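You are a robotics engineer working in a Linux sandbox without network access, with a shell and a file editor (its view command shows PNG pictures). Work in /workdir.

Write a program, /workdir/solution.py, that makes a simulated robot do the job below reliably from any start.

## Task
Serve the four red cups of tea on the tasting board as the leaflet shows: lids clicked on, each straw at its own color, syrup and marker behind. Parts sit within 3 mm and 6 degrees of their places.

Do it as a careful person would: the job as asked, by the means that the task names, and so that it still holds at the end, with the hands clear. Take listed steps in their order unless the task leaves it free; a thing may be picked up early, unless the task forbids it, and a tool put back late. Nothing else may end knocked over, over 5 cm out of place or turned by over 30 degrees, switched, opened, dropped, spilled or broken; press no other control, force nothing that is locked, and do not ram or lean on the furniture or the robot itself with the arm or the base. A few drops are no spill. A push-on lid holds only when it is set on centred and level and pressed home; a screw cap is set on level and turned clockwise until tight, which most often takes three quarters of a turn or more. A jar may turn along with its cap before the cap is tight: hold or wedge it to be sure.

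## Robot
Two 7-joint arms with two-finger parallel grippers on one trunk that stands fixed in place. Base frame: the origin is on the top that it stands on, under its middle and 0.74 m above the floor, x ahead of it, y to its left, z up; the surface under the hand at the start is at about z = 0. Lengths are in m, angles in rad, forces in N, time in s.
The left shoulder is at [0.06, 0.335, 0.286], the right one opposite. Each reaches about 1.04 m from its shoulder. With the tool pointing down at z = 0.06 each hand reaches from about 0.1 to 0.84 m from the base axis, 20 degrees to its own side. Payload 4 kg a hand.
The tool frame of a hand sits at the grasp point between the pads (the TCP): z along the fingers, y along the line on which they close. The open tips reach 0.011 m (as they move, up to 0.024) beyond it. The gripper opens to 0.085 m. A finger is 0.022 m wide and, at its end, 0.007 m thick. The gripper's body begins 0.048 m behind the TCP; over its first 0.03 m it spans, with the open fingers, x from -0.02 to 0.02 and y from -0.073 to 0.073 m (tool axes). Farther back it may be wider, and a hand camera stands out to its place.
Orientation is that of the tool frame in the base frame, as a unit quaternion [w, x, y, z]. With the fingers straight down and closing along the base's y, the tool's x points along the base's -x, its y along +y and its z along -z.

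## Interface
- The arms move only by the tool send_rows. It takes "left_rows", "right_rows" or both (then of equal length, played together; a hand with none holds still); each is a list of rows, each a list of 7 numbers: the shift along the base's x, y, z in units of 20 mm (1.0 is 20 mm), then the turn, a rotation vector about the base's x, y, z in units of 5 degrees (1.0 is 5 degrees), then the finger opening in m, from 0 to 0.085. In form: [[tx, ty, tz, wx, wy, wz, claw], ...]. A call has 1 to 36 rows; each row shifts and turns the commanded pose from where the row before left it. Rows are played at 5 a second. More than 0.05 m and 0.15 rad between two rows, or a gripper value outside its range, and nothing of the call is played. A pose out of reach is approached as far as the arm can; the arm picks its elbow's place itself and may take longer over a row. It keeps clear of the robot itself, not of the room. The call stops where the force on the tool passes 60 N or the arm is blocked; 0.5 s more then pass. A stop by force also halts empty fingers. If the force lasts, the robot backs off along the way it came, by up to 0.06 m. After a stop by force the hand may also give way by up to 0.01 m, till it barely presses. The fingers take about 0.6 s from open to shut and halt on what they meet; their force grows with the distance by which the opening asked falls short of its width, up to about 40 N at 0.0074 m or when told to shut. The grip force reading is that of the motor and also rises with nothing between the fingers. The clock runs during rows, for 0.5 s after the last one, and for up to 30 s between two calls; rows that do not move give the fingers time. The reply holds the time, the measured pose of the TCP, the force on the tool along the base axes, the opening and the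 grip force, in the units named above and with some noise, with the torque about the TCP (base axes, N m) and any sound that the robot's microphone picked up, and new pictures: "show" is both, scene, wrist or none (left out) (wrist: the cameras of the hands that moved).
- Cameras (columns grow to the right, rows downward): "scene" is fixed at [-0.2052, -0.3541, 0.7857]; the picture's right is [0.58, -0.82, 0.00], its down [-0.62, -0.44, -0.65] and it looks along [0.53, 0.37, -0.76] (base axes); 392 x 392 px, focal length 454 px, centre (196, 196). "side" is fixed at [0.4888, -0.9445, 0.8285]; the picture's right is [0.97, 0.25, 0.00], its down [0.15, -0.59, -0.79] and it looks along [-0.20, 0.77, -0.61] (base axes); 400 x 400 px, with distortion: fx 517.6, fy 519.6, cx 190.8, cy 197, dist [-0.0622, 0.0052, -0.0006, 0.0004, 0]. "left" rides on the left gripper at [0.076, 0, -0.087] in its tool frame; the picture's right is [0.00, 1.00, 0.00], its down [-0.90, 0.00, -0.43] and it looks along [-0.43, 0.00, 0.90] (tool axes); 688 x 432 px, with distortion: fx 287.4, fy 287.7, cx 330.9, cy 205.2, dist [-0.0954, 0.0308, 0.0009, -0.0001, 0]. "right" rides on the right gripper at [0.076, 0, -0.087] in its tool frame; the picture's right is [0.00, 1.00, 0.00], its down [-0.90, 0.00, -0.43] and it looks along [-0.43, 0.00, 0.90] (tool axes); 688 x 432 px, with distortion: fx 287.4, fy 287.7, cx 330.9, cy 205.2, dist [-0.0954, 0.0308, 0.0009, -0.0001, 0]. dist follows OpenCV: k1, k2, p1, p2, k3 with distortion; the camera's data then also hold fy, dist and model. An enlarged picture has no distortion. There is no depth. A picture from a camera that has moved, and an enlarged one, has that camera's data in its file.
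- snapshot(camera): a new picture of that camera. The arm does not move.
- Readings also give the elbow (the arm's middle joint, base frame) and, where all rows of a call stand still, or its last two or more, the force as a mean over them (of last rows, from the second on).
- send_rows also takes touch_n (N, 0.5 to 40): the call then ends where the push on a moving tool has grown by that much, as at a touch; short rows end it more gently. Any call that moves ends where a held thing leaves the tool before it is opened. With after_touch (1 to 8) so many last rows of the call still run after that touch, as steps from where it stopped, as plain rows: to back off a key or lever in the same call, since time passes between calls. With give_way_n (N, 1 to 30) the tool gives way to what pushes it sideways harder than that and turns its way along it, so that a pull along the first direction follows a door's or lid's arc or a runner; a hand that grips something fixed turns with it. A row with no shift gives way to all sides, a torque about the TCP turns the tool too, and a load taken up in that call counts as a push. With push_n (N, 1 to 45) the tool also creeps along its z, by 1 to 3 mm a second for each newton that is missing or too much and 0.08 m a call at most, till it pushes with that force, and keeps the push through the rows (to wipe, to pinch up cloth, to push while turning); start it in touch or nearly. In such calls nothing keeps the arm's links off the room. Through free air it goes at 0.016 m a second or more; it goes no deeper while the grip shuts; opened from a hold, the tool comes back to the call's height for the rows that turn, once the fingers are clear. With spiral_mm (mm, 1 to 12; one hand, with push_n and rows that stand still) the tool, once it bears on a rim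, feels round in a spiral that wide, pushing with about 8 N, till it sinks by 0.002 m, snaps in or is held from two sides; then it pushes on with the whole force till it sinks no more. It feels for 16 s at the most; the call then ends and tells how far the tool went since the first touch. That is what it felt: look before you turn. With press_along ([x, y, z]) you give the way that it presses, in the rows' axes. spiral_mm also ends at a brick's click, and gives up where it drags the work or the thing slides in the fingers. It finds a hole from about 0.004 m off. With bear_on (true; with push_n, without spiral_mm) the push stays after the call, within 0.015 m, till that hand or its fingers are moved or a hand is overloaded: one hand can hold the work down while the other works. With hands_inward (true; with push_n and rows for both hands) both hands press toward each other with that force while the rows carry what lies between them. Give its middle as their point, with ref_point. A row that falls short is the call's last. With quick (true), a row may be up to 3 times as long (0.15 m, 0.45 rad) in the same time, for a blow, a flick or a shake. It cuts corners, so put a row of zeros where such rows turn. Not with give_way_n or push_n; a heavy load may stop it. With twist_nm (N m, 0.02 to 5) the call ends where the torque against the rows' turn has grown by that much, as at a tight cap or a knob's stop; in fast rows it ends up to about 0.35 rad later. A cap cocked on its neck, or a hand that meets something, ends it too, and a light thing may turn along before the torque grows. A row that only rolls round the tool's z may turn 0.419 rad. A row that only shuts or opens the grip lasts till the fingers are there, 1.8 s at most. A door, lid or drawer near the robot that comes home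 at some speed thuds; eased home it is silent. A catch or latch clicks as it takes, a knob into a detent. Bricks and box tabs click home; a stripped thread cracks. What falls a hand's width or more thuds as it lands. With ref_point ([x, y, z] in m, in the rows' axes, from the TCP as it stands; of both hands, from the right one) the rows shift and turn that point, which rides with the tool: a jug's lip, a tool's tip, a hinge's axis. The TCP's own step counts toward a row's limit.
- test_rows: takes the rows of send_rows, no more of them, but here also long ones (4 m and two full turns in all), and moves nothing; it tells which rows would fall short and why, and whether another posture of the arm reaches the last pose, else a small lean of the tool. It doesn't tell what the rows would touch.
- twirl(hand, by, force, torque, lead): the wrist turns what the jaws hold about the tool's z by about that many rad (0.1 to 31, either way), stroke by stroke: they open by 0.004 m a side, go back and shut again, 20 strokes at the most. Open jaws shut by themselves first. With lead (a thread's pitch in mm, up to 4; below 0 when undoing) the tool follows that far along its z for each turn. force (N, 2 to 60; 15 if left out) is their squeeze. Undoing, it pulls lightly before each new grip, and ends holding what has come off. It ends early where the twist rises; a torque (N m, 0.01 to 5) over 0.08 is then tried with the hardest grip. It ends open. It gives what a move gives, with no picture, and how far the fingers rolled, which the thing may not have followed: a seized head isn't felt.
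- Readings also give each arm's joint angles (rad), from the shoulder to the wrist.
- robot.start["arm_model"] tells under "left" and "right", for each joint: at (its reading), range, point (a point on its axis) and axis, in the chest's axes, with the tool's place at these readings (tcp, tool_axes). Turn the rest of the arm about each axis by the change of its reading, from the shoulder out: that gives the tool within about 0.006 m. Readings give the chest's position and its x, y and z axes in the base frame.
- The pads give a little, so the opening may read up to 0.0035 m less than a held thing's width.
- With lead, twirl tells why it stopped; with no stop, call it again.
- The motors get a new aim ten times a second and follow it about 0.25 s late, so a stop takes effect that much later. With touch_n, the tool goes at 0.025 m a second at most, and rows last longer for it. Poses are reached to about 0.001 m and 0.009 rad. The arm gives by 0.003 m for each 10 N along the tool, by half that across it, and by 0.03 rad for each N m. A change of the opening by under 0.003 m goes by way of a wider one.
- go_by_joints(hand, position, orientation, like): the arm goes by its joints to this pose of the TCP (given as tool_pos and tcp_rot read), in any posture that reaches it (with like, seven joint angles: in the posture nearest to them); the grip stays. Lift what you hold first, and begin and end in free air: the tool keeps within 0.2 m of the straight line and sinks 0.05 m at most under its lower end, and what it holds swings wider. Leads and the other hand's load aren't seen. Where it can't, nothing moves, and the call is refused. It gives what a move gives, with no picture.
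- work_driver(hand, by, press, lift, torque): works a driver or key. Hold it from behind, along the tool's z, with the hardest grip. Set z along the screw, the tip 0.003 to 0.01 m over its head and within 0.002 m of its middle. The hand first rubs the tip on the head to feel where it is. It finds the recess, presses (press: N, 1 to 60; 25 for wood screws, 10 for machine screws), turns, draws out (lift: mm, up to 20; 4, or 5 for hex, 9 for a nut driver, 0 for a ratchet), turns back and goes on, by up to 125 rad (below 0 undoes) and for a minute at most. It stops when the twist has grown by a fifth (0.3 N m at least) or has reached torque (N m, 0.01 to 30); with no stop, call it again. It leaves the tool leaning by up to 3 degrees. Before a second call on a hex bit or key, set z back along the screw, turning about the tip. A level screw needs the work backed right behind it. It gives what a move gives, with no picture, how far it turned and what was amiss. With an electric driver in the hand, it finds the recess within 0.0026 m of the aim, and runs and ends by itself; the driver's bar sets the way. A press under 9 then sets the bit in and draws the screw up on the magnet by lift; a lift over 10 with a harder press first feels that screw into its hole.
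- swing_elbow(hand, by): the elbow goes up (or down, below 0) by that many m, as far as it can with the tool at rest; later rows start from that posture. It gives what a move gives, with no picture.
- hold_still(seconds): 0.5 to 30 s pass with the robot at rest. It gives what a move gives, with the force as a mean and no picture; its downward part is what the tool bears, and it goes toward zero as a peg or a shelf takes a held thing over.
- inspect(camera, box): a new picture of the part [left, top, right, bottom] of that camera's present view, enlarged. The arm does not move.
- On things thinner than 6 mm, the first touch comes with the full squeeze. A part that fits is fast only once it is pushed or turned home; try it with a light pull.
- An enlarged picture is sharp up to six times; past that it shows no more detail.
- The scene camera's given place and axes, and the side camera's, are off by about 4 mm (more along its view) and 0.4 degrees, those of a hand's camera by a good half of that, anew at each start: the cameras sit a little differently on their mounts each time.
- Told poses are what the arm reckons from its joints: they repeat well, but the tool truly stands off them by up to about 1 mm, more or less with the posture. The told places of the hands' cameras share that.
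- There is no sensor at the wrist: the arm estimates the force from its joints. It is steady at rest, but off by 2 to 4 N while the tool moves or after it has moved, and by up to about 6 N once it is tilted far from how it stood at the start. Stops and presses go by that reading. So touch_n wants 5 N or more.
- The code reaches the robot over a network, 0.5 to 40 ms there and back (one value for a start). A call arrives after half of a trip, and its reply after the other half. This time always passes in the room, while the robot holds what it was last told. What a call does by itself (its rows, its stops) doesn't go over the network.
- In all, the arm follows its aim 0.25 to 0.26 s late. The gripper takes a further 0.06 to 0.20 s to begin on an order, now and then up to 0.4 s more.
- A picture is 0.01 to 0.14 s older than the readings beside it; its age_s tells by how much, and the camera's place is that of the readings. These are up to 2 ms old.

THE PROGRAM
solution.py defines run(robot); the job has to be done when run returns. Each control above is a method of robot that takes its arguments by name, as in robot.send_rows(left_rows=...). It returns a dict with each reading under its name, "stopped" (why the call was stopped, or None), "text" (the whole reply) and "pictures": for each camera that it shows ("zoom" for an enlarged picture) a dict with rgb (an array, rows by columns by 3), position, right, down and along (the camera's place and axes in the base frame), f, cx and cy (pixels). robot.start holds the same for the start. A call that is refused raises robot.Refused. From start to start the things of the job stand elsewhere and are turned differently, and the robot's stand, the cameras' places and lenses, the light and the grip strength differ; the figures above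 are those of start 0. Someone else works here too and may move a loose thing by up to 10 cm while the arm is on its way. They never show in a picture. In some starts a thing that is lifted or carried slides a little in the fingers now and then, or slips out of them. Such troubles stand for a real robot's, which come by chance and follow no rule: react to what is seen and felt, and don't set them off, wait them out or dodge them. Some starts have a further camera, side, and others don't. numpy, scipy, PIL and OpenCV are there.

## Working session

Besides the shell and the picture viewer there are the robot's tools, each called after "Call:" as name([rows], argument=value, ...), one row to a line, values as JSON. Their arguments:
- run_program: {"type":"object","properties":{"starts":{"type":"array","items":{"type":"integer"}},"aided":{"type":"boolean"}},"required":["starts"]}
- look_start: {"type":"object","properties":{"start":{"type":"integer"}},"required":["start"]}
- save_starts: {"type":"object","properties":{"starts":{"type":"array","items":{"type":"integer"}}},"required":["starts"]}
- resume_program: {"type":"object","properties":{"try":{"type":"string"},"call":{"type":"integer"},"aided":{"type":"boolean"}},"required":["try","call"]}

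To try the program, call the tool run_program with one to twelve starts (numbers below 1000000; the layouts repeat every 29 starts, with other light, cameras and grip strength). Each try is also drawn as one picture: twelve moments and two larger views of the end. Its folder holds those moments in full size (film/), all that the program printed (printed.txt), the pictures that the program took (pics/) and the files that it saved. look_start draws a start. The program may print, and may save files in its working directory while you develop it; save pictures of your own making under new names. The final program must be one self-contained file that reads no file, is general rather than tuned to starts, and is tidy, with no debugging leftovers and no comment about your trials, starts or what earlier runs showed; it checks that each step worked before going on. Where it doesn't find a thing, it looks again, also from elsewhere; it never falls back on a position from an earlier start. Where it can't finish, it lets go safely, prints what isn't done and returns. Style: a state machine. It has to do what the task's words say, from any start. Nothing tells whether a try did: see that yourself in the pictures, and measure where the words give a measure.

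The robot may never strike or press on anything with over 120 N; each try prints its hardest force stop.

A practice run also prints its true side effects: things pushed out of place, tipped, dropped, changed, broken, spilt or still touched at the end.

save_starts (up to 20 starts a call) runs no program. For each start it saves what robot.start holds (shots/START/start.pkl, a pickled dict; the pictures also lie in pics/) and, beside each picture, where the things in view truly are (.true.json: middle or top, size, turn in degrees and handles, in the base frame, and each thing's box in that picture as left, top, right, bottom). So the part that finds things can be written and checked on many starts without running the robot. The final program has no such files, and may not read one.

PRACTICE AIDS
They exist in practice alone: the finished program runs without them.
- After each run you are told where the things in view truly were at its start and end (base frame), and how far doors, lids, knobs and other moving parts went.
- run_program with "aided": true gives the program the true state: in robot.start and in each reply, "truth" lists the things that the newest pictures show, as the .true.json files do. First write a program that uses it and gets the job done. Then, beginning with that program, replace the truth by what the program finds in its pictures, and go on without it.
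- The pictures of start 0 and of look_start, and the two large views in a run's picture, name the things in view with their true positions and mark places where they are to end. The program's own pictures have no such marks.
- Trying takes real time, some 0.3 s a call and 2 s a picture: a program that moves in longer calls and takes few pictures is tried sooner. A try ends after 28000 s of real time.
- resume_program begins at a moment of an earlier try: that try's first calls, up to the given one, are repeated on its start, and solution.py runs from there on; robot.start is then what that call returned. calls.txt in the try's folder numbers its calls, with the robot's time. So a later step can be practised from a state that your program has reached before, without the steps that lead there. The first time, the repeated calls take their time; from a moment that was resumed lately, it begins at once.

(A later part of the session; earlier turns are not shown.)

```bash
cd /workdir && cat src/e_search.py src/f_arm.py
```

```text
# ---------------------------------------------------------------------------------------------
# Searching the table: pictures are redrawn as seen from straight above
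# ---------------------------------------------------------------------------------------------

CELL = 0.002
PLAN = np.stack(np.meshgrid(np.arange(-0.14, 0.62, CELL), np.arange(-0.8, 0.62, CELL), [0.0],
                            indexing="ij"), -1)[:, :, 0].astype(np.float32)
CUP_IN_RACK, STICK_IN_HOLDER = 0.025, 0.007


def from_above(view, image, z):
    """A picture, or a map of it, as it would lie on the level plane at this height."""
    return sample(image, view.lens.project(PLAN + z * UP))


def circle_kernel(radius):
    ticks = np.arange(-math.ceil(radius / CELL) - 1, math.ceil(radius / CELL) + 2) * CELL
    x, y = np.meshgrid(ticks, ticks)
    weights = np.maximum(1 - np.abs(np.hypot(x, y) - radius) / CELL, 0)
    return weights / weights.sum(), np.arctan2(y, x)


def circle_mean(plan, radius):
    return cv2.filter2D(plan, -1, circle_kernel(radius)[0])


def circle_edge(plan, radius):
    """How much of the circle round each cell runs along an edge."""
    dx, dy = cv2.Sobel(plan, -1, 1, 0) / 4, cv2.Sobel(plan, -1, 0, 1) / 4
    power = dx * dx + dy * dy + 12 ** 2
    weights, angle = circle_kernel(radius)
    return (cv2.filter2D((dx * dx - dy * dy) / power, -1, weights * np.cos(2 * angle))
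            + cv2.filter2D(2 * dx * dy / power, -1, weights * np.sin(2 * angle)))


def ring_likeness(view, z):
    """A likeness is a map of how well the thing would show, standing there at this height."""
    tint = from_above(view, view.colours.max(2), z)
    return circle_mean(tint, 0.024) - circle_mean(tint, 0.033)


def cup_likeness(view, z):
    white = from_above(view, view.smoothed(0.5).min(2), z + 0.046)
    red = from_above(view, view.tint(-5, 10, 0.6), z + 0.046)
    return ((circle_edge(white, 0.0255) + circle_edge(white, 0.0205)) / 2
            * (ramp(circle_mean(red, 0.03), 0.0, 0.15) if z == CUP_IN_RACK else 1))


def lid_likeness(view, z):
    grey = view.smoothed(0.5).mean(2)
    top, boss = from_above(view, grey, z + 0.007), from_above(view, grey, z + 0.0105)
    hole = 1 - circle_mean(boss, 0.001) / (circle_mean(boss, 0.013) + 1)
    plain = 1 - ramp(circle_mean(from_above(view, view.hsv[..., 1], z + 0.007), 0.015), 0.15, 0.3)
    return (circle_edge(top, 0.027) + np.clip(ndimage.maximum_filter(hole, 3), 0, 0.4)) * plain


def straw_likeness(view, z):
    """One channel for each colour."""
    column = np.stack([from_above(view, view.colours, z + h) for h in np.linspace(0.029, 0.091, 5)])
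    column = 0.5 * (column.mean(0) + column.min(0))
    return column - circle_mean(column, 0.008)


def marker_likeness(view, z):
    orange = view.tint(12, 30, 0.75)
    top, neck = (from_above(view, orange, z + height) for height in (0.099, 0.081))
    return (np.minimum(circle_mean(top, 0.007), circle_mean(neck, 0.007))
            - circle_mean(top, 0.017))


def bottle_likeness(view, z):
    brown = view.tint(12, 36, 0.6)
    cap = from_above(view, (1 - ramp(view.hsv[..., 2], 0.3, 0.5)) * (1 - brown), z + 0.075)
    shoulder = from_above(view, brown, z + 0.053)
    return (circle_mean(cap, 0.005)
            * ramp(circle_mean(shoulder, 0.012) - circle_mean(shoulder, 0.026), 0.0, 0.5))


def combined(likeness, views, z, height=0.0):
    """The mean of a likeness over the views that show a thing of this height in each cell."""
    total = weights = 0
    for view in views:
        shown = cv2.blur(from_above(view, view.clear, z + 0.7 * height), (17, 17))
        distance2 = np.sum((PLAN + (z + 0.7 * height) * UP - view.lens.origin) ** 2, 2)
        weight = (ramp(shown, 0.7, 1.0) * 0.1 / distance2)[..., None]
        total, weights = total + weight * np.atleast_3d(likeness(view, z)), weights + weight
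    return (total / np.maximum(weights, 0.1)).astype(np.float32)


def cell_of(point):
    return tuple(np.round((point - PLAN[0, 0])[:2] / CELL).astype(int))


def peaks(scores, count, least):
    """The best places on a map, at least 2 cm apart."""
    tops = np.argwhere((scores == ndimage.maximum_filter(scores, 21)) & (scores > least))
    return [PLAN[i, j].astype(float) for i, j in sorted(tops, key=lambda t: -scores[tuple(t)])[:count]]


def bottle_paint(views, body):
    """How well one of the views shows brown glass with a pale label where the body is."""
    def shown(view, tint, heights):
        return view.mean_at(view.tint(*tint), body.wall(heights, view.lens.origin))

    return max(math.sqrt(shown(view, (10, 38, 0.5), [0.018, 0.05, 0.055])
                         * shown(view, (38, 75, 0.2), [0.029, 0.035, 0.041])) for view in views)


def colours_at(views, points):
    """How much of each of the four colours the views show at these points."""
    return dict(zip(HUES, sum(view.mean_at(view.colours, points) for view in views)))


# ---------------------------------------------------------------------------------------------
# Finding a part that has fallen and may lie in any way
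# ---------------------------------------------------------------------------------------------

def standing_out(image, sigma):
    return np.maximum(image - cv2.GaussianBlur(image, (0, 0), sigma), 0)


class Mark(NamedTuple):
    """A map of a picture, and where on a part it should be high: up the axis, and out from it."""
    image: np.ndarray
    heights: tuple
    radius: float = 0.0


def lid_marks(view, pixels_per_mm, _):
    def square(mm):
        return np.ones((2 * round(mm * pixels_per_mm / 2) + 1,) * 2)

    grey = cv2.GaussianBlur(view.hsv[..., 2], (0, 0), 1.2 * pixels_per_mm)
    dot = 1 - grey / (cv2.morphologyEx(grey, cv2.MORPH_CLOSE, square(12)) + 0.01)
    plain = 1 - ramp(cv2.blur(view.hsv[..., 1] * view.hsv[..., 2], square(18).shape), 0.1, 0.2)
    return [Mark(cv2.dilate(ramp(dot, 0.0, 0.4), square(2.5)) * plain, (0.0095,))]


def straw_marks(view, pixels_per_mm, colour):
    streak = standing_out(view.colours[..., list(HUES).index(colour)], 7 * pixels_per_mm)
    return [Mark(ramp(streak, 0.0, 0.4), tuple(np.linspace(0.004, 0.091, 9)))]


def bottle_marks(view, *_):
    brown, light = view.tint(12, 36, 0.6), ramp(view.hsv[..., 2], 0.3, 0.5)
    return [Mark(view.tint(36, 75, 0.14) * light, (0.03, 0.039), 0.013),
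            Mark(brown, (0.012, 0.052), 0.012), Mark((1 - light) * (1 - brown), (0.07,))]


def marker_marks(view, pixels_per_mm, _):
    return [Mark(standing_out(view.tint(12, 30, 0.75), 20 * pixels_per_mm), (0.084, 0.094)),
            Mark(view.tint(20, 50, 0.2), (0.01, 0.035, 0.06))]


def axes_facing(directions, toward):
    """Axes with these directions as their last, and their first turned toward a point of view."""
    beside = unit(np.cross(directions, toward))
    return np.stack([np.cross(beside, directions), beside, directions], -1)


class Sweep:
    """Tries out a great many poses of a shape against some views, and breeds the best."""

    def __init__(self, shape, views, marks):
        self.shape, self.views, self.marks = shape, views, marks
        self.anchor = np.mean(marks[0][0].heights)
        outlines = (Body(shape, np.zeros(3)).outline(np.array([1.0, 0.0, z])) for z in (-0.7, 0.7))
        self.outlines = np.stack([rows[np.linspace(0, len(rows) - 1, 48).astype(int)]
                                  for rows in outlines])
        self.outlines[:, :, 0] -= self.anchor * UP

    def seeds(self, centre, reach, blocks):
        """The points near the centre, outside the blocks, where the views show the first mark."""
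        ticks = np.arange(-reach, reach, 0.003)
        plane = np.stack(np.meshgrid(ticks + centre[0], ticks + centre[1], [0.0]), -1)[:, :, 0]
        points, scores = [], []
        for z in np.arange(max(centre[2] - reach, 0.003), min(centre[2] + reach, 0.13), 0.004):
            layer, marked, shown = plane + z * UP, 0, 0
            for view, marks in zip(self.views, self.marks):
                pixels = view.lens.project(layer)
                clear = sample(view.clear, pixels)
                marked, shown = marked + clear * sample(marks[0].image, pixels), shown + clear
            points.append(layer.reshape(-1, 3))
            scores.append((marked / (shown + 1)).ravel())
        best = np.concatenate(points)[np.argsort(-np.concatenate(scores))[:6000]]
        free = np.min([block.distance(best) for block in blocks], 0) > 0
        return best[np.argsort(~free, kind="stable")[:500]]

    def paint(self, points, directions):
        """For each view, how well the marks show along an axis with its anchor at the points."""
        def shown(lens, mark):
            facing = axes_facing(directions, lens.origin - points)[..., 0]
            spots = ((points + mark.radius * facing)[:, None]
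                     + np.subtract(mark.heights, self.anchor)[:, None] * directions[:, None])
            return sample(mark.image, lens.project(spots)).mean(1)

        return [np.prod([shown(view.lens, mark) for mark in marks], 0) ** (1 / len(marks))
                for view, marks in zip(self.views, self.marks)]

    def paint_on(self, body):
        return np.max(self.paint(body.at(self.anchor)[None], body.axes[None, :, 2]))

    def scores(self, points, directions, blur):
        """How well the shape shows with its anchor at the points and its axis in the directions."""
        total = weights = 0
        for view, paint in zip(self.views, self.paint(points, directions)):
            lens = view.lens
            toward = lens.origin - points
            outline = self.outlines[(np.sum(directions * toward, 1) > 0).astype(int)]
            axes = axes_facing(directions, toward).transpose(0, 2, 1)
            pixels, aside, outside = (
                lens.project(points[:, None] + (outline[:, :, 0] + step) @ axes)
                for step in (0, 0.001 * outline[:, :, 1], 0.001 * outline[:, :, 2]))
            normals = unit((aside - pixels)[..., ::-1] * (1, -1))
            normals *= np.sign(np.sum(normals * (outside - pixels), -1))[..., None]
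            edges = view.edges_at(pixels, normals, outline[:, :, 3],
                                  blur * view.pixels_per_metre(points.mean(0)))
            shown = view.shows(points)
            total = total + shown * (0.5 * paint + edges.mean(1))
            weights = weights + shown
        return total / (weights + 1)

    def best(self, seeds, count):
        """The likeliest bodies that have their anchor near one of the seeds."""
        random = np.random.default_rng(0)
        points = random.choice(seeds, 30000)
        directions = unit(random.normal(size=points.shape))
        for spread, kinds in ((1.0, 100), (0.6, 40), (0.35, 20), (0.2, count)):
            order = np.argsort(-self.scores(points, directions, 0.002 * spread))
            cells = np.round(np.c_[points / 0.02, directions / 0.5])[order]
            chosen = order[np.sort(np.unique(cells, axis=0, return_index=True)[1])[:kinds]]
            parents = points[chosen], directions[chosen]
            points, directions = (np.repeat(values, 8000 // kinds, 0) for values in parents)
            shift, turn = random.normal(size=(2, *points.shape)) * spread
            along = np.sum(shift * directions, 1, keepdims=True) * directions
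            points = points + 0.002 * shift + 0.05 * self.shape.height * along
            directions = unit(directions + 0.003 / max(self.shape.height / 2, self.shape.radius) * turn)
        return [Body(self.shape, point - self.anchor * direction, axes_facing(direction, (1, 0.1, 0.01)))
                for point, direction in zip(*parents)]

# ---------------------------------------------------------------------------------------------
# Moving an arm
# ---------------------------------------------------------------------------------------------

class Setback(Exception):
    """A step did not go as planned; the state machine decides how to go on."""


class Arm:
    """One arm with its readings, its moves and its camera."""

    def __init__(self, robot, side):
        self.robot, self.side = robot, side
        self.sign = 1 if side == "left" else -1
        start = robot.start
        self.shoulder = np.add(start["chest position"], start["arm_model"][side]["point"][1])
        self.rest = self.plain_pose(at_height(self.shoulder + 0.32 * level(self.sign), 0.36))
        self.read(start)
        self.opening = FULLY_OPEN
        self.mount = Lens.of(start["pictures"][side]).carried(-self.pos @ self.axes, self.axes.T)
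        self.camera_fix, self.colour_gains = np.zeros(6), None

    def read(self, reply):
        w, x, y, z = reply[f"{self.side}_tcp_rot"]
        self.pos = np.array(reply[f"{self.side}_tool_pos"])
        self.axes = Rotation.from_quat([x, y, z, w]).as_matrix()
        self.force = np.array(reply[f"{self.side}_contact_force"])
        self.width = reply[f"{self.side}_width"]
        self.joints = reply[f"{self.side}_joint angles"]
        self.stopped, self.report = reply["stopped"], reply["text"]

    @property
    def pose(self):
        return Pose.nearest(self.pos, self.axes)

    @property
    def askew(self):
        """Whether the hand is turned on its side, so that only the joints can lead it home."""
        return self.axes[2, 2] > -0.65 or abs(self.axes[2, 1]) > 0.05 or abs(self.joints[4]) > 2.0

    @property
    def wound_up(self):
        """Whether two shoulder joints have turned against each other, as an upright arm allows."""
        return abs(self.joints[2]) > 1.3

    def plain_pose(self, point, twist=0.8):
        """Fingers down at this point, with the camera looking outward by the twist."""
        return Pose(point, bearing(point - self.shoulder) + twist * self.sign, 0.0)

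    def posture(self, pose):
        """Elbow and wrist for this pose with the elbow up, and the strain (inf: out of reach)."""
        pointing = pose.axes[:, 2]
        wrist = pose.pos - WRIST_TO_TCP * pointing
        span = np.linalg.norm(wrist - self.shoulder)
        out = (wrist - self.shoulder) / span
        along = min((UPPER_ARM ** 2 - FOREARM ** 2 + span ** 2) / (2 * span), UPPER_ARM)
        elbow = (self.shoulder + along * out
                 + math.sqrt(UPPER_ARM ** 2 - along ** 2) * unit(UP - out[2] * out))
        hinge = np.cross(unit(wrist - elbow), pointing)
        bend = math.atan2(np.linalg.norm(hinge), unit(wrist - elbow) @ pointing)
        roll = -self.sign * math.atan2(*(hinge @ pose.axes[:, :2])) % math.tau
        if not (0.258 < span < 0.715 and apart(wrist, self.shoulder) > 0.17 and 0.3 < bend < 1.85
                and 0.25 < roll < math.tau - 0.5 and abs(bearing(out)) < 2.3
                and out[0] * hinge[1] > out[1] * hinge[0]):
            return elbow, wrist, math.inf
        forward = (elbow - self.shoulder) @ level(bearing(out))
        strain = (max(0.29 - span, span - 0.66, 0) / 0.04 + max(0.5 - bend, 0) / 0.2
                  + max(0.45 - roll, 0) / 0.3 + max(roll - 3.6, 0) / 3 + max(0.08 - forward, 0) / 0.2)
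        return elbow, wrist, strain

    def twist(self, pose, near):
        """The yaw against the bearing from the shoulder, counted from the wrist's end stop."""
        twist = self.sign * (pose.yaw - bearing(pose.pos - self.shoulder))
        return near + math.remainder(twist - near, math.tau)

    def sweep(self, start, goal):
        """A function of 0..1 that goes round the shoulder and never across the wrist's stop."""
        ends = np.array([[bearing(p.pos - self.shoulder), apart(p.pos, self.shoulder), p.pos[2],
                          self.twist(p, near), p.pitch]
                         for p, near in ((start, math.pi - self.joints[6]), (goal, math.pi))])
        half_angle = min(abs(ends[1, 0] - ends[0, 0]) / 2, 1.0)

        def at(t):
            angle, radius, z, twist, pitch = ends[0] + t * (ends[1] - ends[0])
            chord = radius * math.cos(half_angle) / math.cos(half_angle * (2 * t - 1))
            radius = max(chord, min(radius, 0.27 + 0.4 * z))
            pos = at_height(self.shoulder + radius * level(angle), z)
            return Pose(pos, angle + self.sign * twist, pitch)
        return at

    @staticmethod
    def line(start, goal):
        """A function of 0..1 that shifts straight and turns the short way."""
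        swing = math.remainder(goal.yaw - start.yaw, math.tau)
        return lambda t: Pose(start.pos + t * (goal.pos - start.pos), start.yaw + t * swing,
                              start.pitch + t * (goal.pitch - start.pitch))

    @staticmethod
    def steps(leg, pace):
        """Poses along a leg, easing in and out; pace 1 is close to the longest rows allowed."""
        probes = [leg(t) for t in np.linspace(0, 1, 21)]
        longest = 20 * max(max(np.linalg.norm(b.pos - a.pos) / 0.044,
                               np.linalg.norm(turn_between(a.axes, b.axes)) / 0.13)
                           for a, b in zip(probes, probes[1:]))
        if longest < 0.002:
            return []
        count = math.ceil(longest / pace) + 1
        speeds = np.minimum(np.minimum(np.arange(1, count + 1), np.arange(count, 0, -1)), 2)
        return [leg(t) for t in np.cumsum(speeds) / speeds.sum()]

    def twists_through(self, poses):
        places = [(self.pos, self.axes), *((pose.pos, pose.axes) for pose in poses)]
        return [np.r_[b[0] - a[0], turn_between(a[1], b[1])] for a, b in zip(places, places[1:])]

    def rows(self, twists):
        units = np.repeat([0.02, math.radians(5)], 3)
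        return {f"{self.side}_rows": [[*(twist / units).tolist(), float(self.opening)]
                                      for twist in twists]}

    def send(self, twists, **options):
        """Play rows.  False if the robot stopped early or fell short."""
        self.read(self.robot.send_rows(**self.rows(twists), **options))
        return not self.stopped and "out of reach" not in self.report

    def send_freely(self, twists):
        if not self.send(twists):
            raise Setback(f"the {self.side} arm stopped: {self.stopped or 'out of reach'}")

    def go(self, legs, pace=1.0):
        """Move through free air along the legs and come to rest."""
        poses = [pose for leg in legs for pose in self.steps(leg, pace)] + [legs[-1](1.0)]
        twists = self.twists_through(poses)
        for batch in np.array_split(twists, math.ceil(len(twists) / 36)):
            self.send_freely(batch)
        if np.linalg.norm(self.force) > 20:
            self.shift(0.04 * unit(self.force))
            raise Setback(f"the {self.side} arm brushed against something")

    def go_by_joints(self, goal, like):
        """False if the robot knows no way there; then nothing has moved."""
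        x, y, z, w = Rotation.from_matrix(goal.axes).as_quat().tolist()
        try:
            self.read(self.robot.go_by_joints(hand=self.side, position=goal.pos.tolist(),
                                              orientation=[w, x, y, z], like=like))
        except self.robot.Refused:
            return False
        if self.stopped:
            raise Setback(f"the {self.side} arm stopped: {self.stopped}")
        return True

    def unwind(self, point):
        """Go by the joints, from high above the table, into the plainest posture at this point."""
        swing = -self.sign * bearing(point - self.shoulder)
        for height in self.rest.pos[2] + np.arange(0.0, 0.2, 0.05):
            if height > self.pos[2] + 0.01:
                self.send(self.straight((height - self.pos[2]) * UP, 0.03))
            for twist in (0.8, 2.4, 4.0, 5.2):
                if self.go_by_joints(self.plain_pose(point, twist),
                                     like=[swing, 0.3, 0.0, 1.4, 0.0, 1.4, math.pi - twist]):
                    return
        raise Setback(f"the {self.side} arm can't unwind")

    def would_pass(self, legs):
        """Ask the robot whether its own body and joints let it through."""
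        poses = []
        for leg in legs:
            steps = self.steps(leg, 1.0)
            poses += steps[::-max(math.ceil(len(steps) * len(legs) / 36), 2)][::-1]
        try:
            return not poses or "fall short" not in self.robot.test_rows(
                **self.rows(self.twists_through(poses)))["text"]
        except self.robot.Refused:
            return False

    @staticmethod
    def straight(vector, step, turn=np.zeros(3)):
        count = math.ceil(max(np.linalg.norm(vector) / step, np.linalg.norm(turn) / 0.05))
        count = min(max(count, 1), 35)
        return [np.r_[vector, turn] / count] * count + [np.zeros(6)]

    def shift(self, vector, step=0.015):
        self.send_freely(self.straight(vector, step))

    def feel(self, vector, step=0.005):
        """Shift till something is touched.  True if it was."""
        if self.send(self.straight(vector, step), touch_n=6):
            return False
        if "as much as was asked" not in self.report:
            raise Setback(f"the {self.side} arm stopped: {self.stopped or 'out of reach'}")
        return True

    def ease_off(self):
        """Take the spring out of a downward push."""
        if self.force[2] > 3:
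            self.shift((self.force[2] - 2) / ARM_STIFFNESS * UP)

    def press_till_click(self):
        """Press down a little harder each time.  True once a lid was heard to click."""
        for _ in range(12):
            clicked = "snap" in self.report
            if self.force[2] > (12 if clicked else 26):
                return clicked
            self.send(self.straight(-0.001 * UP, 0.001))
            if clicked:
                return True
        return False

    def settle(self, goal, point=np.zeros(3), tolerance=0.0004):
        """Close in on the goal at a point of the tool; the joints stick, so small steps are cut."""
        for attempt in range(5):
            turn = turn_between(self.axes, goal.axes)
            error = goal.pos - self.pos + (goal.axes - self.axes) @ point
            if np.linalg.norm(turn) > 0.006 and attempt < 2:
                self.send_freely(self.straight(goal.pos - self.pos, 0.015, turn))
            elif np.linalg.norm(error * (1, 1, 0.4)) > tolerance:
                self.shift(error * (0.6 if np.linalg.norm(error) < 0.002 else 1.0))
            else:
                break

    def grip(self, opening):
        self.opening = opening
        self.send([np.zeros(6)])

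    def look(self, body=None, margin=0.008):
        """A picture from the hand camera; with a body, enlarged round it."""
        if body is None:
            picture = self.robot.snapshot(camera=self.side)["pictures"][self.side]
        else:
            lens = self.mount.carried(self.pos, self.axes).corrected(self.camera_fix)
            points = body.carry(body.outline(lens.origin)[:, 0])
            pads = margin * np.concatenate([lens.axes.T[:2], -lens.axes.T[:2]])
            box = lens.box_round((points[:, None] + pads).reshape(-1, 3))
            picture = self.robot.inspect(camera=self.side, box=box)["pictures"]["zoom"]
        view = View(picture, self)
        if self.colour_gains is None:
            self.colour_gains = view.grey_gains()
        return view
```

```bash
cd /workdir && cat src/g_scene.py
```

```text
# ---------------------------------------------------------------------------------------------
# What is known about the table
# ---------------------------------------------------------------------------------------------

@dataclass(frozen=True, eq=False)
class Kind:
    """How a kind of part is found, gripped and seated.  Heights are those of its foot."""
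    name: str
    shape: Shape
    likeness: Callable
    grips: tuple                # by its top, the usual one first
    rest: float                 # where it waits
    entry: float                # above the foot of its target as the two meet
    home: float                 # above the foot of its target when it is seated
    marks: Callable = None      # how it is found when it has fallen over
    lying_grip: Grip = None

    @property
    def grip(self):
        return self.grips[0]

    @property
    def stands_alone(self):
        return self.rest != STICK_IN_HOLDER

    def hold(self, grip, pitch, lean=0.0, height=None, depth=0.0):
        """The part in tool coordinates, as it leans toward the yaw of a hand with this pitch."""
        up, axes = Pose(UP, 0.0, pitch).axes[2], Pose(UP, 0.0, pitch - lean).axes.T
        off_centre = np.clip(PAD_HALF_WIDTH * math.sin(pitch), -0.005, 0.005)
        corner_drop = (PAD_HALF_WIDTH - abs(off_centre)) * abs(math.sin(pitch))
        gripped = (-off_centre, 0, tip_reach(grip.width)) + (depth - corner_drop) * up
        return Body(self.shape, gripped - (height or grip.heights[0]) * axes[:, 2], axes)


CUPS = Kind("cup", CUP, cup_likeness, (Grip(0.062, 0.047, 0.044, (0.032,)),),
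            rest=CUP_IN_RACK, entry=0.0, home=-0.0125)
LIDS = Kind("lid", LID, lid_likeness,
            (Grip(0.066, 0.054, 0.047, (0.002,)), Grip(0.024, 0.0134, 0.007, (0.009,))),
            rest=0.0, entry=0.047, home=0.042, marks=lid_marks,
            lying_grip=Grip(0.063, 0.054, 0.047, (0.0045,), (0.006, 0.003)))
STRAWS = Kind("straw", STRAW, straw_likeness, (Grip(0.018, 0.006, 0.001, (0.0705,)),),
              rest=STICK_IN_HOLDER, entry=0.013, home=-0.038, marks=straw_marks,
              lying_grip=Grip(0.012, 0.006, 0.001, tuple(np.linspace(0.009, 0.086, 12)), (0.003,)))
SYRUP = Kind("syrup bottle", BOTTLE, bottle_likeness, (Grip(0.042, 0.028, 0.021, (0.04,)),),
             rest=0.0, entry=0.0, home=-0.018, marks=bottle_marks,
             lying_grip=Grip(0.037, 0.028, 0.021, (0.01, 0.02), (0.009, 0.005)))
MARKERS = Kind("marker", MARKER, marker_likeness, (Grip(0.035, 0.0216, 0.015, (0.08,)),),
               rest=STICK_IN_HOLDER, entry=0.0, home=-0.022, marks=marker_marks,
               lying_grip=Grip(0.014, 0.008, 0.002, tuple(np.linspace(0.008, 0.062, 7)),
                               (0.006, 0.003)))
LEAFLET_ORDER = (CUPS, LIDS, STRAWS, SYRUP, MARKERS)


@dataclass(eq=False)
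class Part:
    """A loose part.  It fits the seats with the same label."""
    kind: Kind
    body: Body
    label: object = None
    astray: bool = False
    setbacks: collections.Counter = field(default_factory=collections.Counter)
    failed_picks: list = field(default_factory=list)

    @property
    def fallen(self):
        return self.body.lean > 0.09

    @property
    def block(self):
        points = self.body.surface()
        radius = np.linalg.norm((points - self.body.middle)[:, :2], axis=1).max()
        return Block(self.body.middle, points[:, 2].max(), max(radius, 0.004))


@dataclass(eq=False)
class Seat:
    """A place for a part: in a hole of the board, or on the part in the seat below."""
    name: str
    kind: Kind
    label: object = None
    hole: Body = None
    below: "Seat" = None
    part: Part = None


class Clutter:
    """Other people's things: places that look coloured from every side."""
    top = 0.16

    def __init__(self, views, known):
        cells = PLAN[::3, ::3].astype(float)
        filled = np.ones(cells.shape[:2], bool)
        for block in known:
            filled &= block.distance(cells.reshape(-1, 3)).reshape(filled.shape) > 0.015
        points = [np.array([[0.0, 0.0, -1.0]])]
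        for z in np.arange(0.012, self.top, 0.015):
            seen = plain = 0
            for view in views:
                pixels = view.lens.project(cells + z * UP)
                shown = sample(view.clear, pixels) > 0.99
                seen, plain = seen + shown, plain + shown * (sample(view.hsv[..., 1], pixels) < 0.27)
            filled &= (seen > 1) & (plain < 0.2 * seen)
            points.append(cells[ndimage.binary_opening(filled)] + z * UP)
        self.tree = spatial.cKDTree(np.concatenate(points))

    def distance(self, points):
        return self.tree.query(points, distance_upper_bound=0.05)[0] - 0.005

    def could_touch(self, point, reach):
        return self.tree.query(point)[0] < reach + 0.1


@dataclass
class Leaflets:
    """The room that the leaflets may take up; they lean back from a line along the rack."""
    front: np.ndarray
    back: np.ndarray
    top = 0.27

    def ahead(self, points):
        return (self.front - points) @ self.back + 0.7 * points[:, 2]

    def behind(self, body):
        """They can't be where this body stands."""
        depth = np.max(-self.ahead(body.surface())) + 0.004
        return replace(self, front=self.front + max(depth, 0) * self.back)

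    def distance(self, points):
        return np.maximum(np.maximum(0.82 * self.ahead(points), points[:, 2] - self.top), 0)

    def could_touch(self, point, reach):
        return self.distance(point[None])[0] < reach


@dataclass
class Walls:
    """Walls may stand anywhere beyond these limits."""
    right: float
    left: float
    back: float
    top = math.inf

    def distance(self, points):
        return np.min([points[:, 1] - self.right, self.left - points[:, 1], self.back - points[:, 0]], 0)

    def could_touch(self, point, reach):
        return self.distance(point[None])[0] < reach


def row_block(bodies, top, half_size):
    """The stand of a row of parts."""
    feet = np.array([body.foot for body in bodies])
    along = np.linalg.svd(feet - feet.mean(0))[2][0]
    return Block(feet.mean(0), top, 0.0, half_size, math.remainder(bearing(along) + math.pi / 2, math.pi))


class Scene:
    """The board, the parts and what stands round them."""

    def __init__(self):
        self.board = self.leaflets = self.clutter = None
        self.stands, self.parts, self.lost, self.seats = [], [], [], []

    def blocks(self, *without):
        blocks = [*self.stands, *(part.block for part in self.parts if part not in without)]
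        if self.board is not None:
            blocks.append(Block(self.board.carry(np.array([0.026, 0.0, 0.0])), BOARD_TOP, 0.0,
                                (0.07, 0.155), bearing(self.board.axes[:, 0])))
        return blocks

    def obstacles(self, *without):
        if self.clutter is None:
            return [replace(TABLE, top=0.14)]
        leaflets = self.leaflets
        for part in without:
            leaflets = leaflets.behind(part.body)
        sides = [part.body.middle[1] + margin for part in self.parts + self.lost
                 for margin in (-0.14, 0.14)]
        walls = Walls(min(-0.7, *sides), max(0.7, *sides), leaflets.front[0] + 0.22)
        return [*self.blocks(*without), self.clutter, leaflets, walls]

    def blockers(self, *without):
        """Whatever may hide an edge from a camera."""
        return [*self.blocks(*self.parts), *(p.body for p in self.parts if p not in without)]

    def target(self, seat):
        """What the seat's part goes onto or into."""
        if seat.below:
            return seat.below.part.body
        return seat.hole.carried(self.board.foot, self.board.axes)

    def free_parts(self, kind):
        seated = [seat.part for seat in self.seats]
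        return [part for part in self.parts if part.kind is kind and part not in seated]

    def lose(self, part):
        """Strike a part off the stock and its seat, to be searched for."""
        if part not in self.lost:
            self.parts.remove(part)
            self.lost.append(part)
        for seat in self.seats:
            if seat.part is part:
                seat.part = None

    def riders(self, board):
        """Where the seated parts would be with the board at this place."""
        return {seat.part: seat.part.body.relative_to(self.board.foot, self.board.axes)
                .carried(board.foot, board.axes) for seat in self.seats if seat.part}

    def fit_board(self, guess, views, held):
        return fit(guess, views, freedoms((0.002, 0.002, 0.0007), (0, 0, 0.012)),
                   blockers=[*self.riders(guess).values(), *([held] if held else [])])

    def track_board(self, views, held=None):
        """Find the board, first where it was.  What is on it moves along.  False if not seen."""
        for guess in itertools.chain([self.board] if self.board else [], self.board_guesses(views)):
            seen = self.fit_board(guess, views, held)
            if seen.support > 0.5:
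                board = replace(seen.body, foot=at_height(seen.body.foot, BOARD_TOP))
                for part, body in self.riders(board).items():
                    part.body = body
                self.board = board
                return True
        return False

    @staticmethod
    def board_guesses(views):
        """The likeliest places for a row of four rings."""
        scores = combined(ring_likeness, views, BOARD_TOP)[..., 0]
        spots, rings = np.c_[RING_SPOTS, np.zeros(4)], peaks(scores, 10, 0.1)
        guesses = [Body(BOARD, at_height(ring - axes @ spot, BOARD_TOP), axes)
                   for axes in turned(np.outer(np.arange(-0.9, 0.9, 0.02), UP))
                   for ring in rings for spot in spots]
        yield from sorted(guesses, key=lambda guess: -np.sqrt(ndimage.map_coordinates(
            scores, ((guess.carry(spots) - PLAN[0, 0]) / CELL)[:, :2].T, order=1).clip(0)).sum())[:2]

    def calibrate(self, arm, views):
        """Find how the camera sits on the hand from views of the board."""
        edges = []
        for view in views:
            seen = fit(self.board, [view], freedoms((0.003, 0.003, 0.002), (0.004, 0.004, 0.01)))
            if seen.support > 0.7:
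                edges.append(Edges(seen.body, view))
                edges[-1].snap(0.0006)
        if len(edges) < 2:
            return False
        scales = np.r_[0.0015, 0.0015, 0.002, [0.004] * 3, 0.005, 0.005, 0.0004, 0.001, 0.001, 0.02,
                       [0.00025] * 3 * len(edges)]

        def misses(parameters):
            fix, twist, slack = np.split(parameters * scales, [6, 12])
            return np.concatenate([
                e.misses(self.board.moved(twist + np.r_[shift, 0, 0, 0], self.board.foot),
                         e.view.told_lens.corrected(fix))
                for e, shift in zip(edges, slack.reshape(-1, 3))])

        parameters = solve(misses, np.zeros(len(scales)))
        arm.camera_fix = (parameters * scales)[:6]
        return np.abs(parameters[12:]).max() < 5

    def sight(self, part, views, leeway, hidden=()):
        """Fit a part near where it is thought to be, in the nearest three of the views."""
        body, blockers = part.body, [*self.blockers(part), *hidden]
        views = sorted((view for view in views if view.shows(body.middle[None]).all() or len(views) < 4),
                       key=lambda view: np.linalg.norm(view.lens.origin - body.middle))[:3]
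        tilt = freedoms((0, 0, 0), (0.02, 0.02, 0) if part.body.lean > 0.04 else (0, 0, 0), body.axes)
        return fit(body, views, np.r_[freedoms((leeway, leeway, 0.0007)), tilt], body.middle, blockers)

    def shows_seated(self, seat, views):
        """Whether the views show a part upright and at the right height where it was seated."""
        part = seat.part
        seen = fit(part.body, views, freedoms((0.0015, 0.0015, 0.001), (0.03, 0.03, 0)),
                   blockers=self.blockers(part))
        seated = (seen.support > 0.5 and seen.body.lean < 0.1
                  and np.abs(seen.body.foot - part.body.foot).max() < 0.004)
        if seated:
            part.body = seen.body
        return seated

    def check_colour(self, straw, view):
        """Whether a close view bears out a straw's label; if not, two straws swap labels."""
        colours = colours_at([view], np.linspace(straw.body.at(0.03), straw.body.at(0.09), 12))
        label, seen = straw.label, max(colours, key=colours.get)
        if colours[seen] < colours[label] + 0.2:
            return True
        for other in self.free_parts(STRAWS):
            if other.label == seen:
                other.label = label
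        straw.label = seen
        return False

    def standing(self, kind, views, count, z, near=None):
        """Parts of a kind that stand upright at this height, the clearest first.

        Yellow straws come last, since a green one blurs with the wood into yellow.
        """
        scores = combined(kind.likeness, views, z, kind.shape.height)
        if near is not None:
            scores[np.linalg.norm(PLAN - at_height(near, 0.0), axis=2) > 0.26] = 0
        found = []
        for channel, label in enumerate(HUES if kind is STRAWS else [None]):
            layer, fits = scores[..., channel], []
            known = [part.body.foot for part in self.parts + found if part.kind is kind]
            spots = [spot for spot in peaks(layer, count + 8, 0.1)
                     if all(apart(spot, foot) > 0.02 for foot in known)]
            for spot in spots[:count + 3]:
                part = Part(kind, Body(kind.shape, at_height(spot, z)), label)
                holder = [Block(spot, z + 0.021, 0.02)] if z == STICK_IN_HOLDER else []
                part.body, support = self.sight(part, views, 0.004, holder)
                if (support > 0.33 and layer[cell_of(spot)] > 0.4 * layer.max()
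                        and (kind is not SYRUP or bottle_paint(views, part.body) > 0.3)):
                    fits.append((support + layer[cell_of(spot)], part))
            found += [part for _, part in sorted(fits, key=lambda pair: -pair[0])[:count]]
        return found

    def sightings(self, part, views, centre, reach, hints):
        """Fits for a lost part near the centre, the clearest first and one for each place.

        They start from the hints and, if the part can fall over, from a sweep of all attitudes.
        """
        kind, bodies = part.kind, list(hints)
        sweep = kind.marks and Sweep(kind.shape, views, [
            kind.marks(view, view.pixels_per_metre(centre) / 1000, part.label) for view in views])
        if sweep:
            bodies += sweep.best(sweep.seeds(centre, reach, self.blocks()), 6)
        if kind is LIDS:
            bodies += [body.flipped() for body in bodies]
        fits = [fit(body, views, freedoms((0.001, 0.001, 0.002), (0.03, 0.03, 0), body.axes),
                    body.middle, self.blockers()) for body in bodies]
        if sweep:
            fits = [Fit(body, support * min(sweep.paint_on(body) / 0.4, 1)) for body, support in fits]
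        places = [other.body.middle for other in self.parts if other.kind is kind]
        for seen in sorted(fits, key=lambda seen: -seen.support):
            if (all(np.linalg.norm(seen.body.middle - place) > 0.015 for place in places)
                    and not any(other.body.contains(seen.body.middle) for other in self.parts)):
                places.append(seen.body.middle)
                yield seen

    def guesses(self, part, views, centre):
        """Where a lost part seems to stand or lie."""
        heights = () if part.kind is STRAWS else {part.kind.rest, 0.0, 0.035}
        hints = [new.body for z in heights for new in self.standing(part.kind, views, 2, z, centre)]
        fits = list(self.sightings(part, views, centre, 0.2, hints)) if views else []
        return [seen.body for seen in fits[:3] if seen.support > 0.25]

    def confirm(self, part, guess, views):
        """Take a lost part back into stock if close views show it near the guess."""
        seen = len(views) > 1 and next(self.sightings(part, views, guess.middle, 0.05, [guess]), None)
        if not seen or seen.support < 0.45:
            return False
        part.body, part.astray = seen.body, True
        if part.kind is STRAWS and part.body.lean > math.pi / 2:
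            part.body = part.body.flipped()
        if part.body.lean < 0.04:
            part.body = Body(part.kind.shape, part.body.middle - part.kind.shape.height / 2 * UP)
        self.parts.append(part)
        return True

    def take_stock(self, views):
        """Find all parts and their surroundings.  Returns the kinds of which some are missing."""
        self.parts = []
        found = {kind: self.standing(kind, views, count, kind.rest)
                 for kind, count in ((CUPS, 4), (LIDS, 4), (SYRUP, 1), (MARKERS, 1))}
        found[STRAWS] = [part for marker in found[MARKERS]
                         for part in self.standing(STRAWS, views, 1, STRAWS.rest, marker.body.foot)]
        missing = [kind for kind in LEAFLET_ORDER
                   if len(found[kind]) < (1 if kind in (SYRUP, MARKERS) else 4)]
        self.parts = [part for kind in LEAFLET_ORDER for part in found[kind]]
        if CUPS in missing or STRAWS in missing:
            return missing
        for index, cup in enumerate(sorted(found[CUPS], key=lambda part: -part.body.foot[1])):
            cup.label = index
        rack = row_block([part.body for part in found[CUPS]], 0.038, (0.044, 0.16))
        holder = row_block([part.body for part in found[STRAWS] + found[MARKERS]], 0.028, (0.023, 0.09))
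        self.stands = [rack, holder]
        self.leaflets = Leaflets(rack.centre + 0.045 * level(rack.yaw), level(rack.yaw))
        self.clutter = Clutter(views, self.blocks())
        self.lay_out_seats(views)
        return missing

    def lay_out_seats(self, views):
        def hole(shape, spot):
            return Body(shape, np.array([*spot, 0.0]))

        self.seats = [Seat("the syrup bottle", SYRUP, hole=hole(BIG_HOLE, BIG_HOLE_SPOT)),
                      Seat("the marker", MARKERS, hole=hole(SMALL_HOLE, SMALL_HOLE_SPOT))]
        paint = np.array([0.024 * level(angle) for angle in np.arange(0, math.tau, 0.3)])
        rings = [colours_at(views, self.board.carry(paint + (*spot, 0.0))) for spot in RING_SPOTS]
        colours = max(itertools.permutations(HUES),
                      key=lambda order: sum(ring[colour] for ring, colour in zip(rings, order)))
        for index, (spot, colour) in enumerate(zip(RING_SPOTS, colours)):
            cup = Seat(f"the cup at {colour}", CUPS, index, hole=hole(RING, spot))
            lid = Seat(f"the lid at {colour}", LIDS, below=cup)
            self.seats += [cup, lid, Seat(f"the {colour} straw", STRAWS, colour, below=lid)]
```

```bash
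cd /workdir && cat src/h_planner.py
```

```text
# ---------------------------------------------------------------------------------------------
# Choosing hands, poses and routes
# ---------------------------------------------------------------------------------------------

PITCHES = (0.0, 0.15, 0.3, 0.42, 0.52)
BACKWARD_PITCHES = (-0.42, -0.55)   # these reach close to an arm's stand, but don't serve for seating
YAWS = np.arange(24) * math.tau / 24
LOOK_AHEAD = 0.055
MEETING_POINT = np.array([0.36, 0.0, 0.39])


def slant(hold):
    """The pitch of the hand at which a held part stands upright."""
    return math.atan2(hold.axes[0, 2], -hold.axes[2, 2])


def lies_across(hold):
    """Whether a part is held so that it can't be seated without a new grip."""
    return abs(slant(hold)) > 1.1


def gripped_height(hold):
    """How far up its axis a held part passes the fingertips."""
    return ((0, 0, 0.02) - hold.foot) @ hold.axes[:, 2]


def lean_toward(body, yaw):
    return math.atan2(body.axes[:, 2] @ level(yaw), body.axes[2, 2])


def gripping_yaws(body):
    """The yaws at which the fingers close square to the body's axis."""
    return bearing(body.axes[:, 2]) + YAWS[::12] if math.sin(body.lean) > 0.25 else YAWS


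def pose_holding(hold, foot, yaw):
    """The pose in which a held part stands upright with its foot at this point."""
    pose = Pose(np.zeros(3), yaw, slant(hold))
    return pose.moved(foot - pose.carry(hold.foot))


def pose_gripping(hold, body, yaw):
    """The pose, at about this yaw, in which the hand has the body in this hold."""
    yaw = max(gripping_yaws(body), key=lambda other: math.cos(other - yaw))
    pose = Pose(np.zeros(3), yaw, math.remainder(slant(hold) + lean_toward(body, yaw), math.tau))
    height = gripped_height(hold)
    return pose.moved(body.at(height) - pose.carry(hold.at(height)))


def frame_gripping(hold, body):
    """The one frame in which the hand has the body exactly in this hold."""
    axes = body.axes @ hold.axes.T
    return Frame(body.foot - axes @ hold.foot, axes)


def clearance(points, obstacles):
    middle = points.mean(0)
    reach = np.linalg.norm(points - middle, axis=1).max() + 0.03
    return min([0.03] + [obstacle.distance(points).min() for obstacle in obstacles
                         if obstacle.could_touch(middle, reach)])


def crowding(gap):
    """The cost of passing something by this gap."""
    return math.inf if gap < 0.0015 else (max(0.02 - gap, 0) / 0.008) ** 2


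class Plan(NamedTuple):
    cost: float
    arm: Arm
    part: Part
    seat: Seat
    hold: Body
    grip: Grip
    yaw: float

    @property
    def hands_over(self):
        return lies_across(self.hold)

    def pick_pose(self):
        """Where the hand grips the part as it was last seen, just clear of the table."""
        pose = pose_gripping(self.hold, self.part.body, self.yaw)
        return pose.moved(max(0.0005 - pose.carry(self.grip.points)[:, 2].min(), 0) * UP)


class Planner:
    """Keeps the hands off the things on the table, the mast and each other."""

    def __init__(self, scene, arms):
        self.scene, self.arms = scene, arms

    def other(self, arm):
        return self.arms[1 - self.arms.index(arm)]

    def robot_gap(self, arm, pose, hand, other_pose):
        """The gap of a hand and its forearm to the mast, both arms' stands and the other arm."""
        other = self.other(arm)
        elbow, wrist, _ = arm.posture(pose)
        other_elbow, other_wrist, _ = other.posture(other_pose)
        links = np.concatenate([np.linspace(elbow, wrist, 7), np.linspace(wrist, hand.mean(0), 4)])
        rods = [MAST, *POST, (other.shoulder, other_elbow, 0.07), (other_elbow, other_wrist, 0.07),
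                (other_wrist, other_pose.pos, 0.1),
                *((at_height(a.shoulder, 0.0), a.shoulder, 0.053) for a in self.arms)]
        return min(min(distance_to_rod(hand, *rod).min(),
                       distance_to_rod(links, *rod).min() - LINK_RADIUS) for rod in rods)

    def site_cost(self, arm, pose, grip, obstacles, ahead=0.0):
        """The cost of working in this pose, and of looking from above it."""
        above = pose.moved(0.09 * UP + ahead * level(pose.yaw))
        cost = arm.posture(pose)[2] + 0.5 * arm.posture(above)[2]
        if cost < math.inf:
            hand = pose.carry(grip.points)
            floor = hand[:, 2].min() + 0.002
            cost += crowding(clearance(hand, [o for o in (*obstacles, TABLE) if o.top > floor]))
        if cost < math.inf:
            cost += max(crowding(self.robot_gap(arm, p, p.carry(grip.points[::3]),
                                                self.other(arm).rest) - 0.003) for p in (pose, above))
        return cost

    def pick_cost(self, arm, part, pose, grip, obstacles):
        """The same for taking a part; a pose like one that has failed costs more."""
        return self.site_cost(arm, pose, grip, obstacles) + sum(
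            6 * math.exp(math.cos(pose.yaw - failed.yaw) - 1 - apart(pose.pos, failed.pos) / 0.02)
            for failed in part.failed_picks)

    def pick_yaws(self, arm, part, hold, grip):
        """Costs and yaws for taking a part, the best first."""
        obstacles, ranked = self.scene.obstacles(part), []
        others = [p.body for p in self.scene.parts
                  if p is not part and apart(p.body.foot, part.body.foot) < 0.1]
        axis = np.linspace(part.body.at(0.03), part.body.at(part.kind.shape.height), 6)
        for yaw in gripping_yaws(part.body):
            pose = pose_gripping(hold, part.body, yaw)
            hidden = sum(body.hides(axis, pose.carry(CAMERA_AT)).mean() for body in others)
            ranked.append((self.pick_cost(arm, part, pose, grip, obstacles) + 2 * hidden, yaw))
        return sorted(ranked)

    def place_yaws(self, arm, seat, part, hold, grip):
        """Costs and yaws for seating a held part, the best first."""
        if slant(hold) < -0.3:
            return [(math.inf, 0.0)]
        stack = [part, *(s.part for s in (seat.below, seat.below and seat.below.below) if s)]
        obstacles = self.scene.obstacles(*stack)
        foot = self.scene.target(seat).foot + seat.kind.home * UP
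        return sorted((self.site_cost(arm, pose_holding(hold, foot, yaw), grip, obstacles,
                                      LOOK_AHEAD), yaw) for yaw in YAWS)

    def direct_plans(self, seats, parts, grip):
        """Ways to take a part by its top; one that can't be seated so is set down on the way."""
        kind = seats[0].kind
        pitches = PITCHES + (BACKWARD_PITCHES if kind.stands_alone else ())
        for arm, pitch in itertools.product(self.arms, pitches):
            hold = kind.hold(grip, pitch)
            places = [min(self.place_yaws(arm, seat, parts[0], hold, grip)[0][0],
                          30 if kind.stands_alone else 60) for seat in seats]
            for part in parts:
                pick, yaw = self.pick_yaws(arm, part, hold, grip)[0]
                for seat, place in zip(seats, places):
                    yield Plan(pick + place + 2.5 * abs(pitch), arm, part, seat, hold, grip, yaw)

    def rescue_plans(self, seats, part, grip):
        """Ways to take a part as it lies, in order to pass it to the other hand."""
        kind, obstacles = part.kind, self.scene.obstacles(part)
        for arm, yaw, pitch, height, depth in itertools.product(
                self.arms, gripping_yaws(part.body), (-0.25, 0.0, 0.25, 0.45), grip.heights, grip.depths):
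            hold = kind.hold(grip, pitch, lean_toward(part.body, yaw), height, depth)
            if lies_across(hold):
                cost = (self.pick_cost(arm, part, pose_gripping(hold, part.body, yaw), grip, obstacles)
                        + 6 + 4 * abs(pitch) + 20 * abs(height - kind.shape.height / 2) - 300 * depth)
                yield from (Plan(cost, arm, part, seat, hold, grip, yaw) for seat in seats)

    def plans(self, seats, parts):
        """All ways to bring the parts to the seats; tight or rare grips only for those left over."""
        kind, plans = parts[0].kind, []
        for grip, tight in itertools.product(kind.grips, (False, True)):
            plans += self.direct_plans(seats, parts, grip.tight if tight else grip)
            for part in filter(lambda part: part.fallen and kind.lying_grip, parts):
                plans += self.rescue_plans(seats, part, kind.lying_grip.tight if tight else kind.lying_grip)
            plans = [plan for plan in plans if plan.cost < math.inf and plan.part.label == plan.seat.label]
            parts = [part for part in parts if all(plan.part is not part for plan in plans)]
            if not parts:
                break
        return plans

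    def next_plan(self, seats, parts, active):
        """The cheapest move out of the cheapest way to fill the seats; stray parts go first."""
        costed = [plan._replace(cost=plan.cost + 0.4 * (plan.arm is not active)
                                + 2 * plan.part.setbacks[plan.arm]
                                + apart(plan.part.body.foot, self.scene.target(plan.seat).foot))
                  for plan in self.plans(seats, parts)]
        options = {(plan.part, plan.seat): plan for plan in sorted(costed, key=lambda plan: -plan.cost)}
        ways = [[options[pair] for pair in zip(some_parts, some_seats) if pair in options]
                for some_parts in itertools.permutations(parts, min(len(parts), len(seats)))
                for some_seats in itertools.combinations(seats, len(some_parts))]
        way = min(ways, key=lambda plans: sum(plan.cost - 1000 for plan in plans))
        return min(way, key=lambda plan: (not plan.part.astray, plan.cost), default=None)

    @staticmethod
    def offers(arm, hold):
        """Poses in which a hand holds out a part with its top toward the other hand."""
        angle = slant(hold)
        for share, swing in itertools.product((0.5, 0.4, 0.6), (0.0, 0.3, -0.3)):
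            yield Pose(MEETING_POINT, arm.sign * (math.copysign(math.pi / 2, angle) + swing),
                       share * angle)

    def taking_holds(self, plan, offered):
        """Holds in which the other hand can take the offered part and seat it, the best first."""
        giver, taker, kind = plan.arm, self.other(plan.arm), plan.part.kind
        hand = spatial.cKDTree(giver.pos + hand_points(plan.grip.width) @ giver.axes.T)
        ranked = []
        for pitch in PITCHES:
            upright = kind.hold(kind.grip, pitch)
            place = min(self.place_yaws(taker, plan.seat, plan.part, upright, kind.grip)[0][0], 30)
            for spin in YAWS[::6]:
                hold = replace(upright, axes=upright.axes @ turned(spin * UP))
                frame = frame_gripping(hold, offered)
                gap = hand.query(frame.pos + kind.grip.points @ frame.axes.T)[0].min()
                ranked.append((place + 2.5 * pitch + crowding(gap) - 0.3 * frame.axes[2, 0], hold))
        return [hold for cost, hold in sorted(ranked, key=lambda pair: pair[0]) if cost < math.inf]

    def free_spots(self, plan, hold):
        """Poses that put the held part on the open table where it is easy to take up again."""
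        obstacles = self.scene.obstacles(plan.part)
        cells = PLAN[::15, ::15].reshape(-1, 3).astype(float)
        bases = [Block(point, 0.3, 0.14) for point in (np.zeros(3), *(a.shoulder for a in self.arms))]
        room = np.min([obstacle.distance(cells + 0.01 * UP) for obstacle in obstacles + bases], 0)
        off = np.linalg.norm(cells - self.scene.board.foot, axis=1)
        usable = (room > 0.044) & (cells[:, 0] > 0.1) & (off < 0.33)
        for cell in cells[usable][np.argsort((off - 5 * np.minimum(room, 0.08))[usable])]:
            poses = [Pose(cell + 0.025 * UP, yaw, 0.0) if lies_across(hold)
                     else pose_holding(hold, cell, yaw) for yaw in YAWS[::2]]
            costs = [self.site_cost(plan.arm, pose, plan.grip, obstacles) for pose in poses]
            if min(costs) < 2:
                yield poses[np.argmin(costs)]

    def route(self, arm, goal, points, obstacles):
        """Legs that go up, across and down, no higher than the points of the tool need."""
        start, other_pose = arm.pose, self.other(arm).pose
        for z in np.arange(min(start.pos[2], goal.pos[2]), 0.47, 0.025):
            ends = start.lifted_to(min(z + 0.1, max(z, goal.pos[2]))), goal.lifted_to(z)
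            sweep = arm.sweep(*ends)
            poses = arm.steps(sweep, 0.8)[1:-1]
            in_reach = [arm.posture(pose)[2] < math.inf for pose in poses]
            if in_reach == sorted(in_reach) and all(
                    clearance(pose.carry(points), obstacles) > 0.017
                    and self.robot_gap(arm, pose, pose.carry(points[::3]), other_pose) > 0.003
                    for pose in poses):
                legs = [arm.line(start, ends[0]), sweep, arm.line(ends[1], goal)]
                if arm.would_pass(legs):
                    return legs
        return None

    def vantages(self, arm, point, height, yaw):
        """Poses from which the camera sees the point from about this height and yaw, best first."""
        ranked = []
        offsets = [np.zeros(3)] + [distance * level(angle) for distance in (0.06, 0.13, 0.21, 0.3)
                                   for angle in YAWS[::3]]
        for swing, pitch in itertools.product((0, 0.3, -0.3, 0.6, -0.6, 1.0, -1.0), (0.0, 0.15, 0.3)):
            turn = Pose(np.zeros(3), yaw + swing, pitch)
            sight = turn.axes @ (-0.3, 0.0, 0.954)
            for offset in offsets:
                eye = at_height(point + offset, height)
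                pose = turn.moved(eye - turn.carry(CAMERA_AT))
                cost = (abs(swing) + 0.5 * pitch + 3 * np.linalg.norm(offset)
                        + 8 * np.sum((unit(point - eye) - sight) ** 2))
                ranked.append((cost + 3 * arm.posture(pose)[2], pose))
        other_pose, hand = self.other(arm).pose, hand_points(FULLY_OPEN)[::3]
        obstacles = self.scene.obstacles()
        return (pose for cost, pose in sorted(ranked, key=lambda pair: pair[0])
                if cost < math.inf and clearance(pose.carry(hand), obstacles) > 0.025
                and self.robot_gap(arm, pose, pose.carry(hand), other_pose) > 0.03)
```

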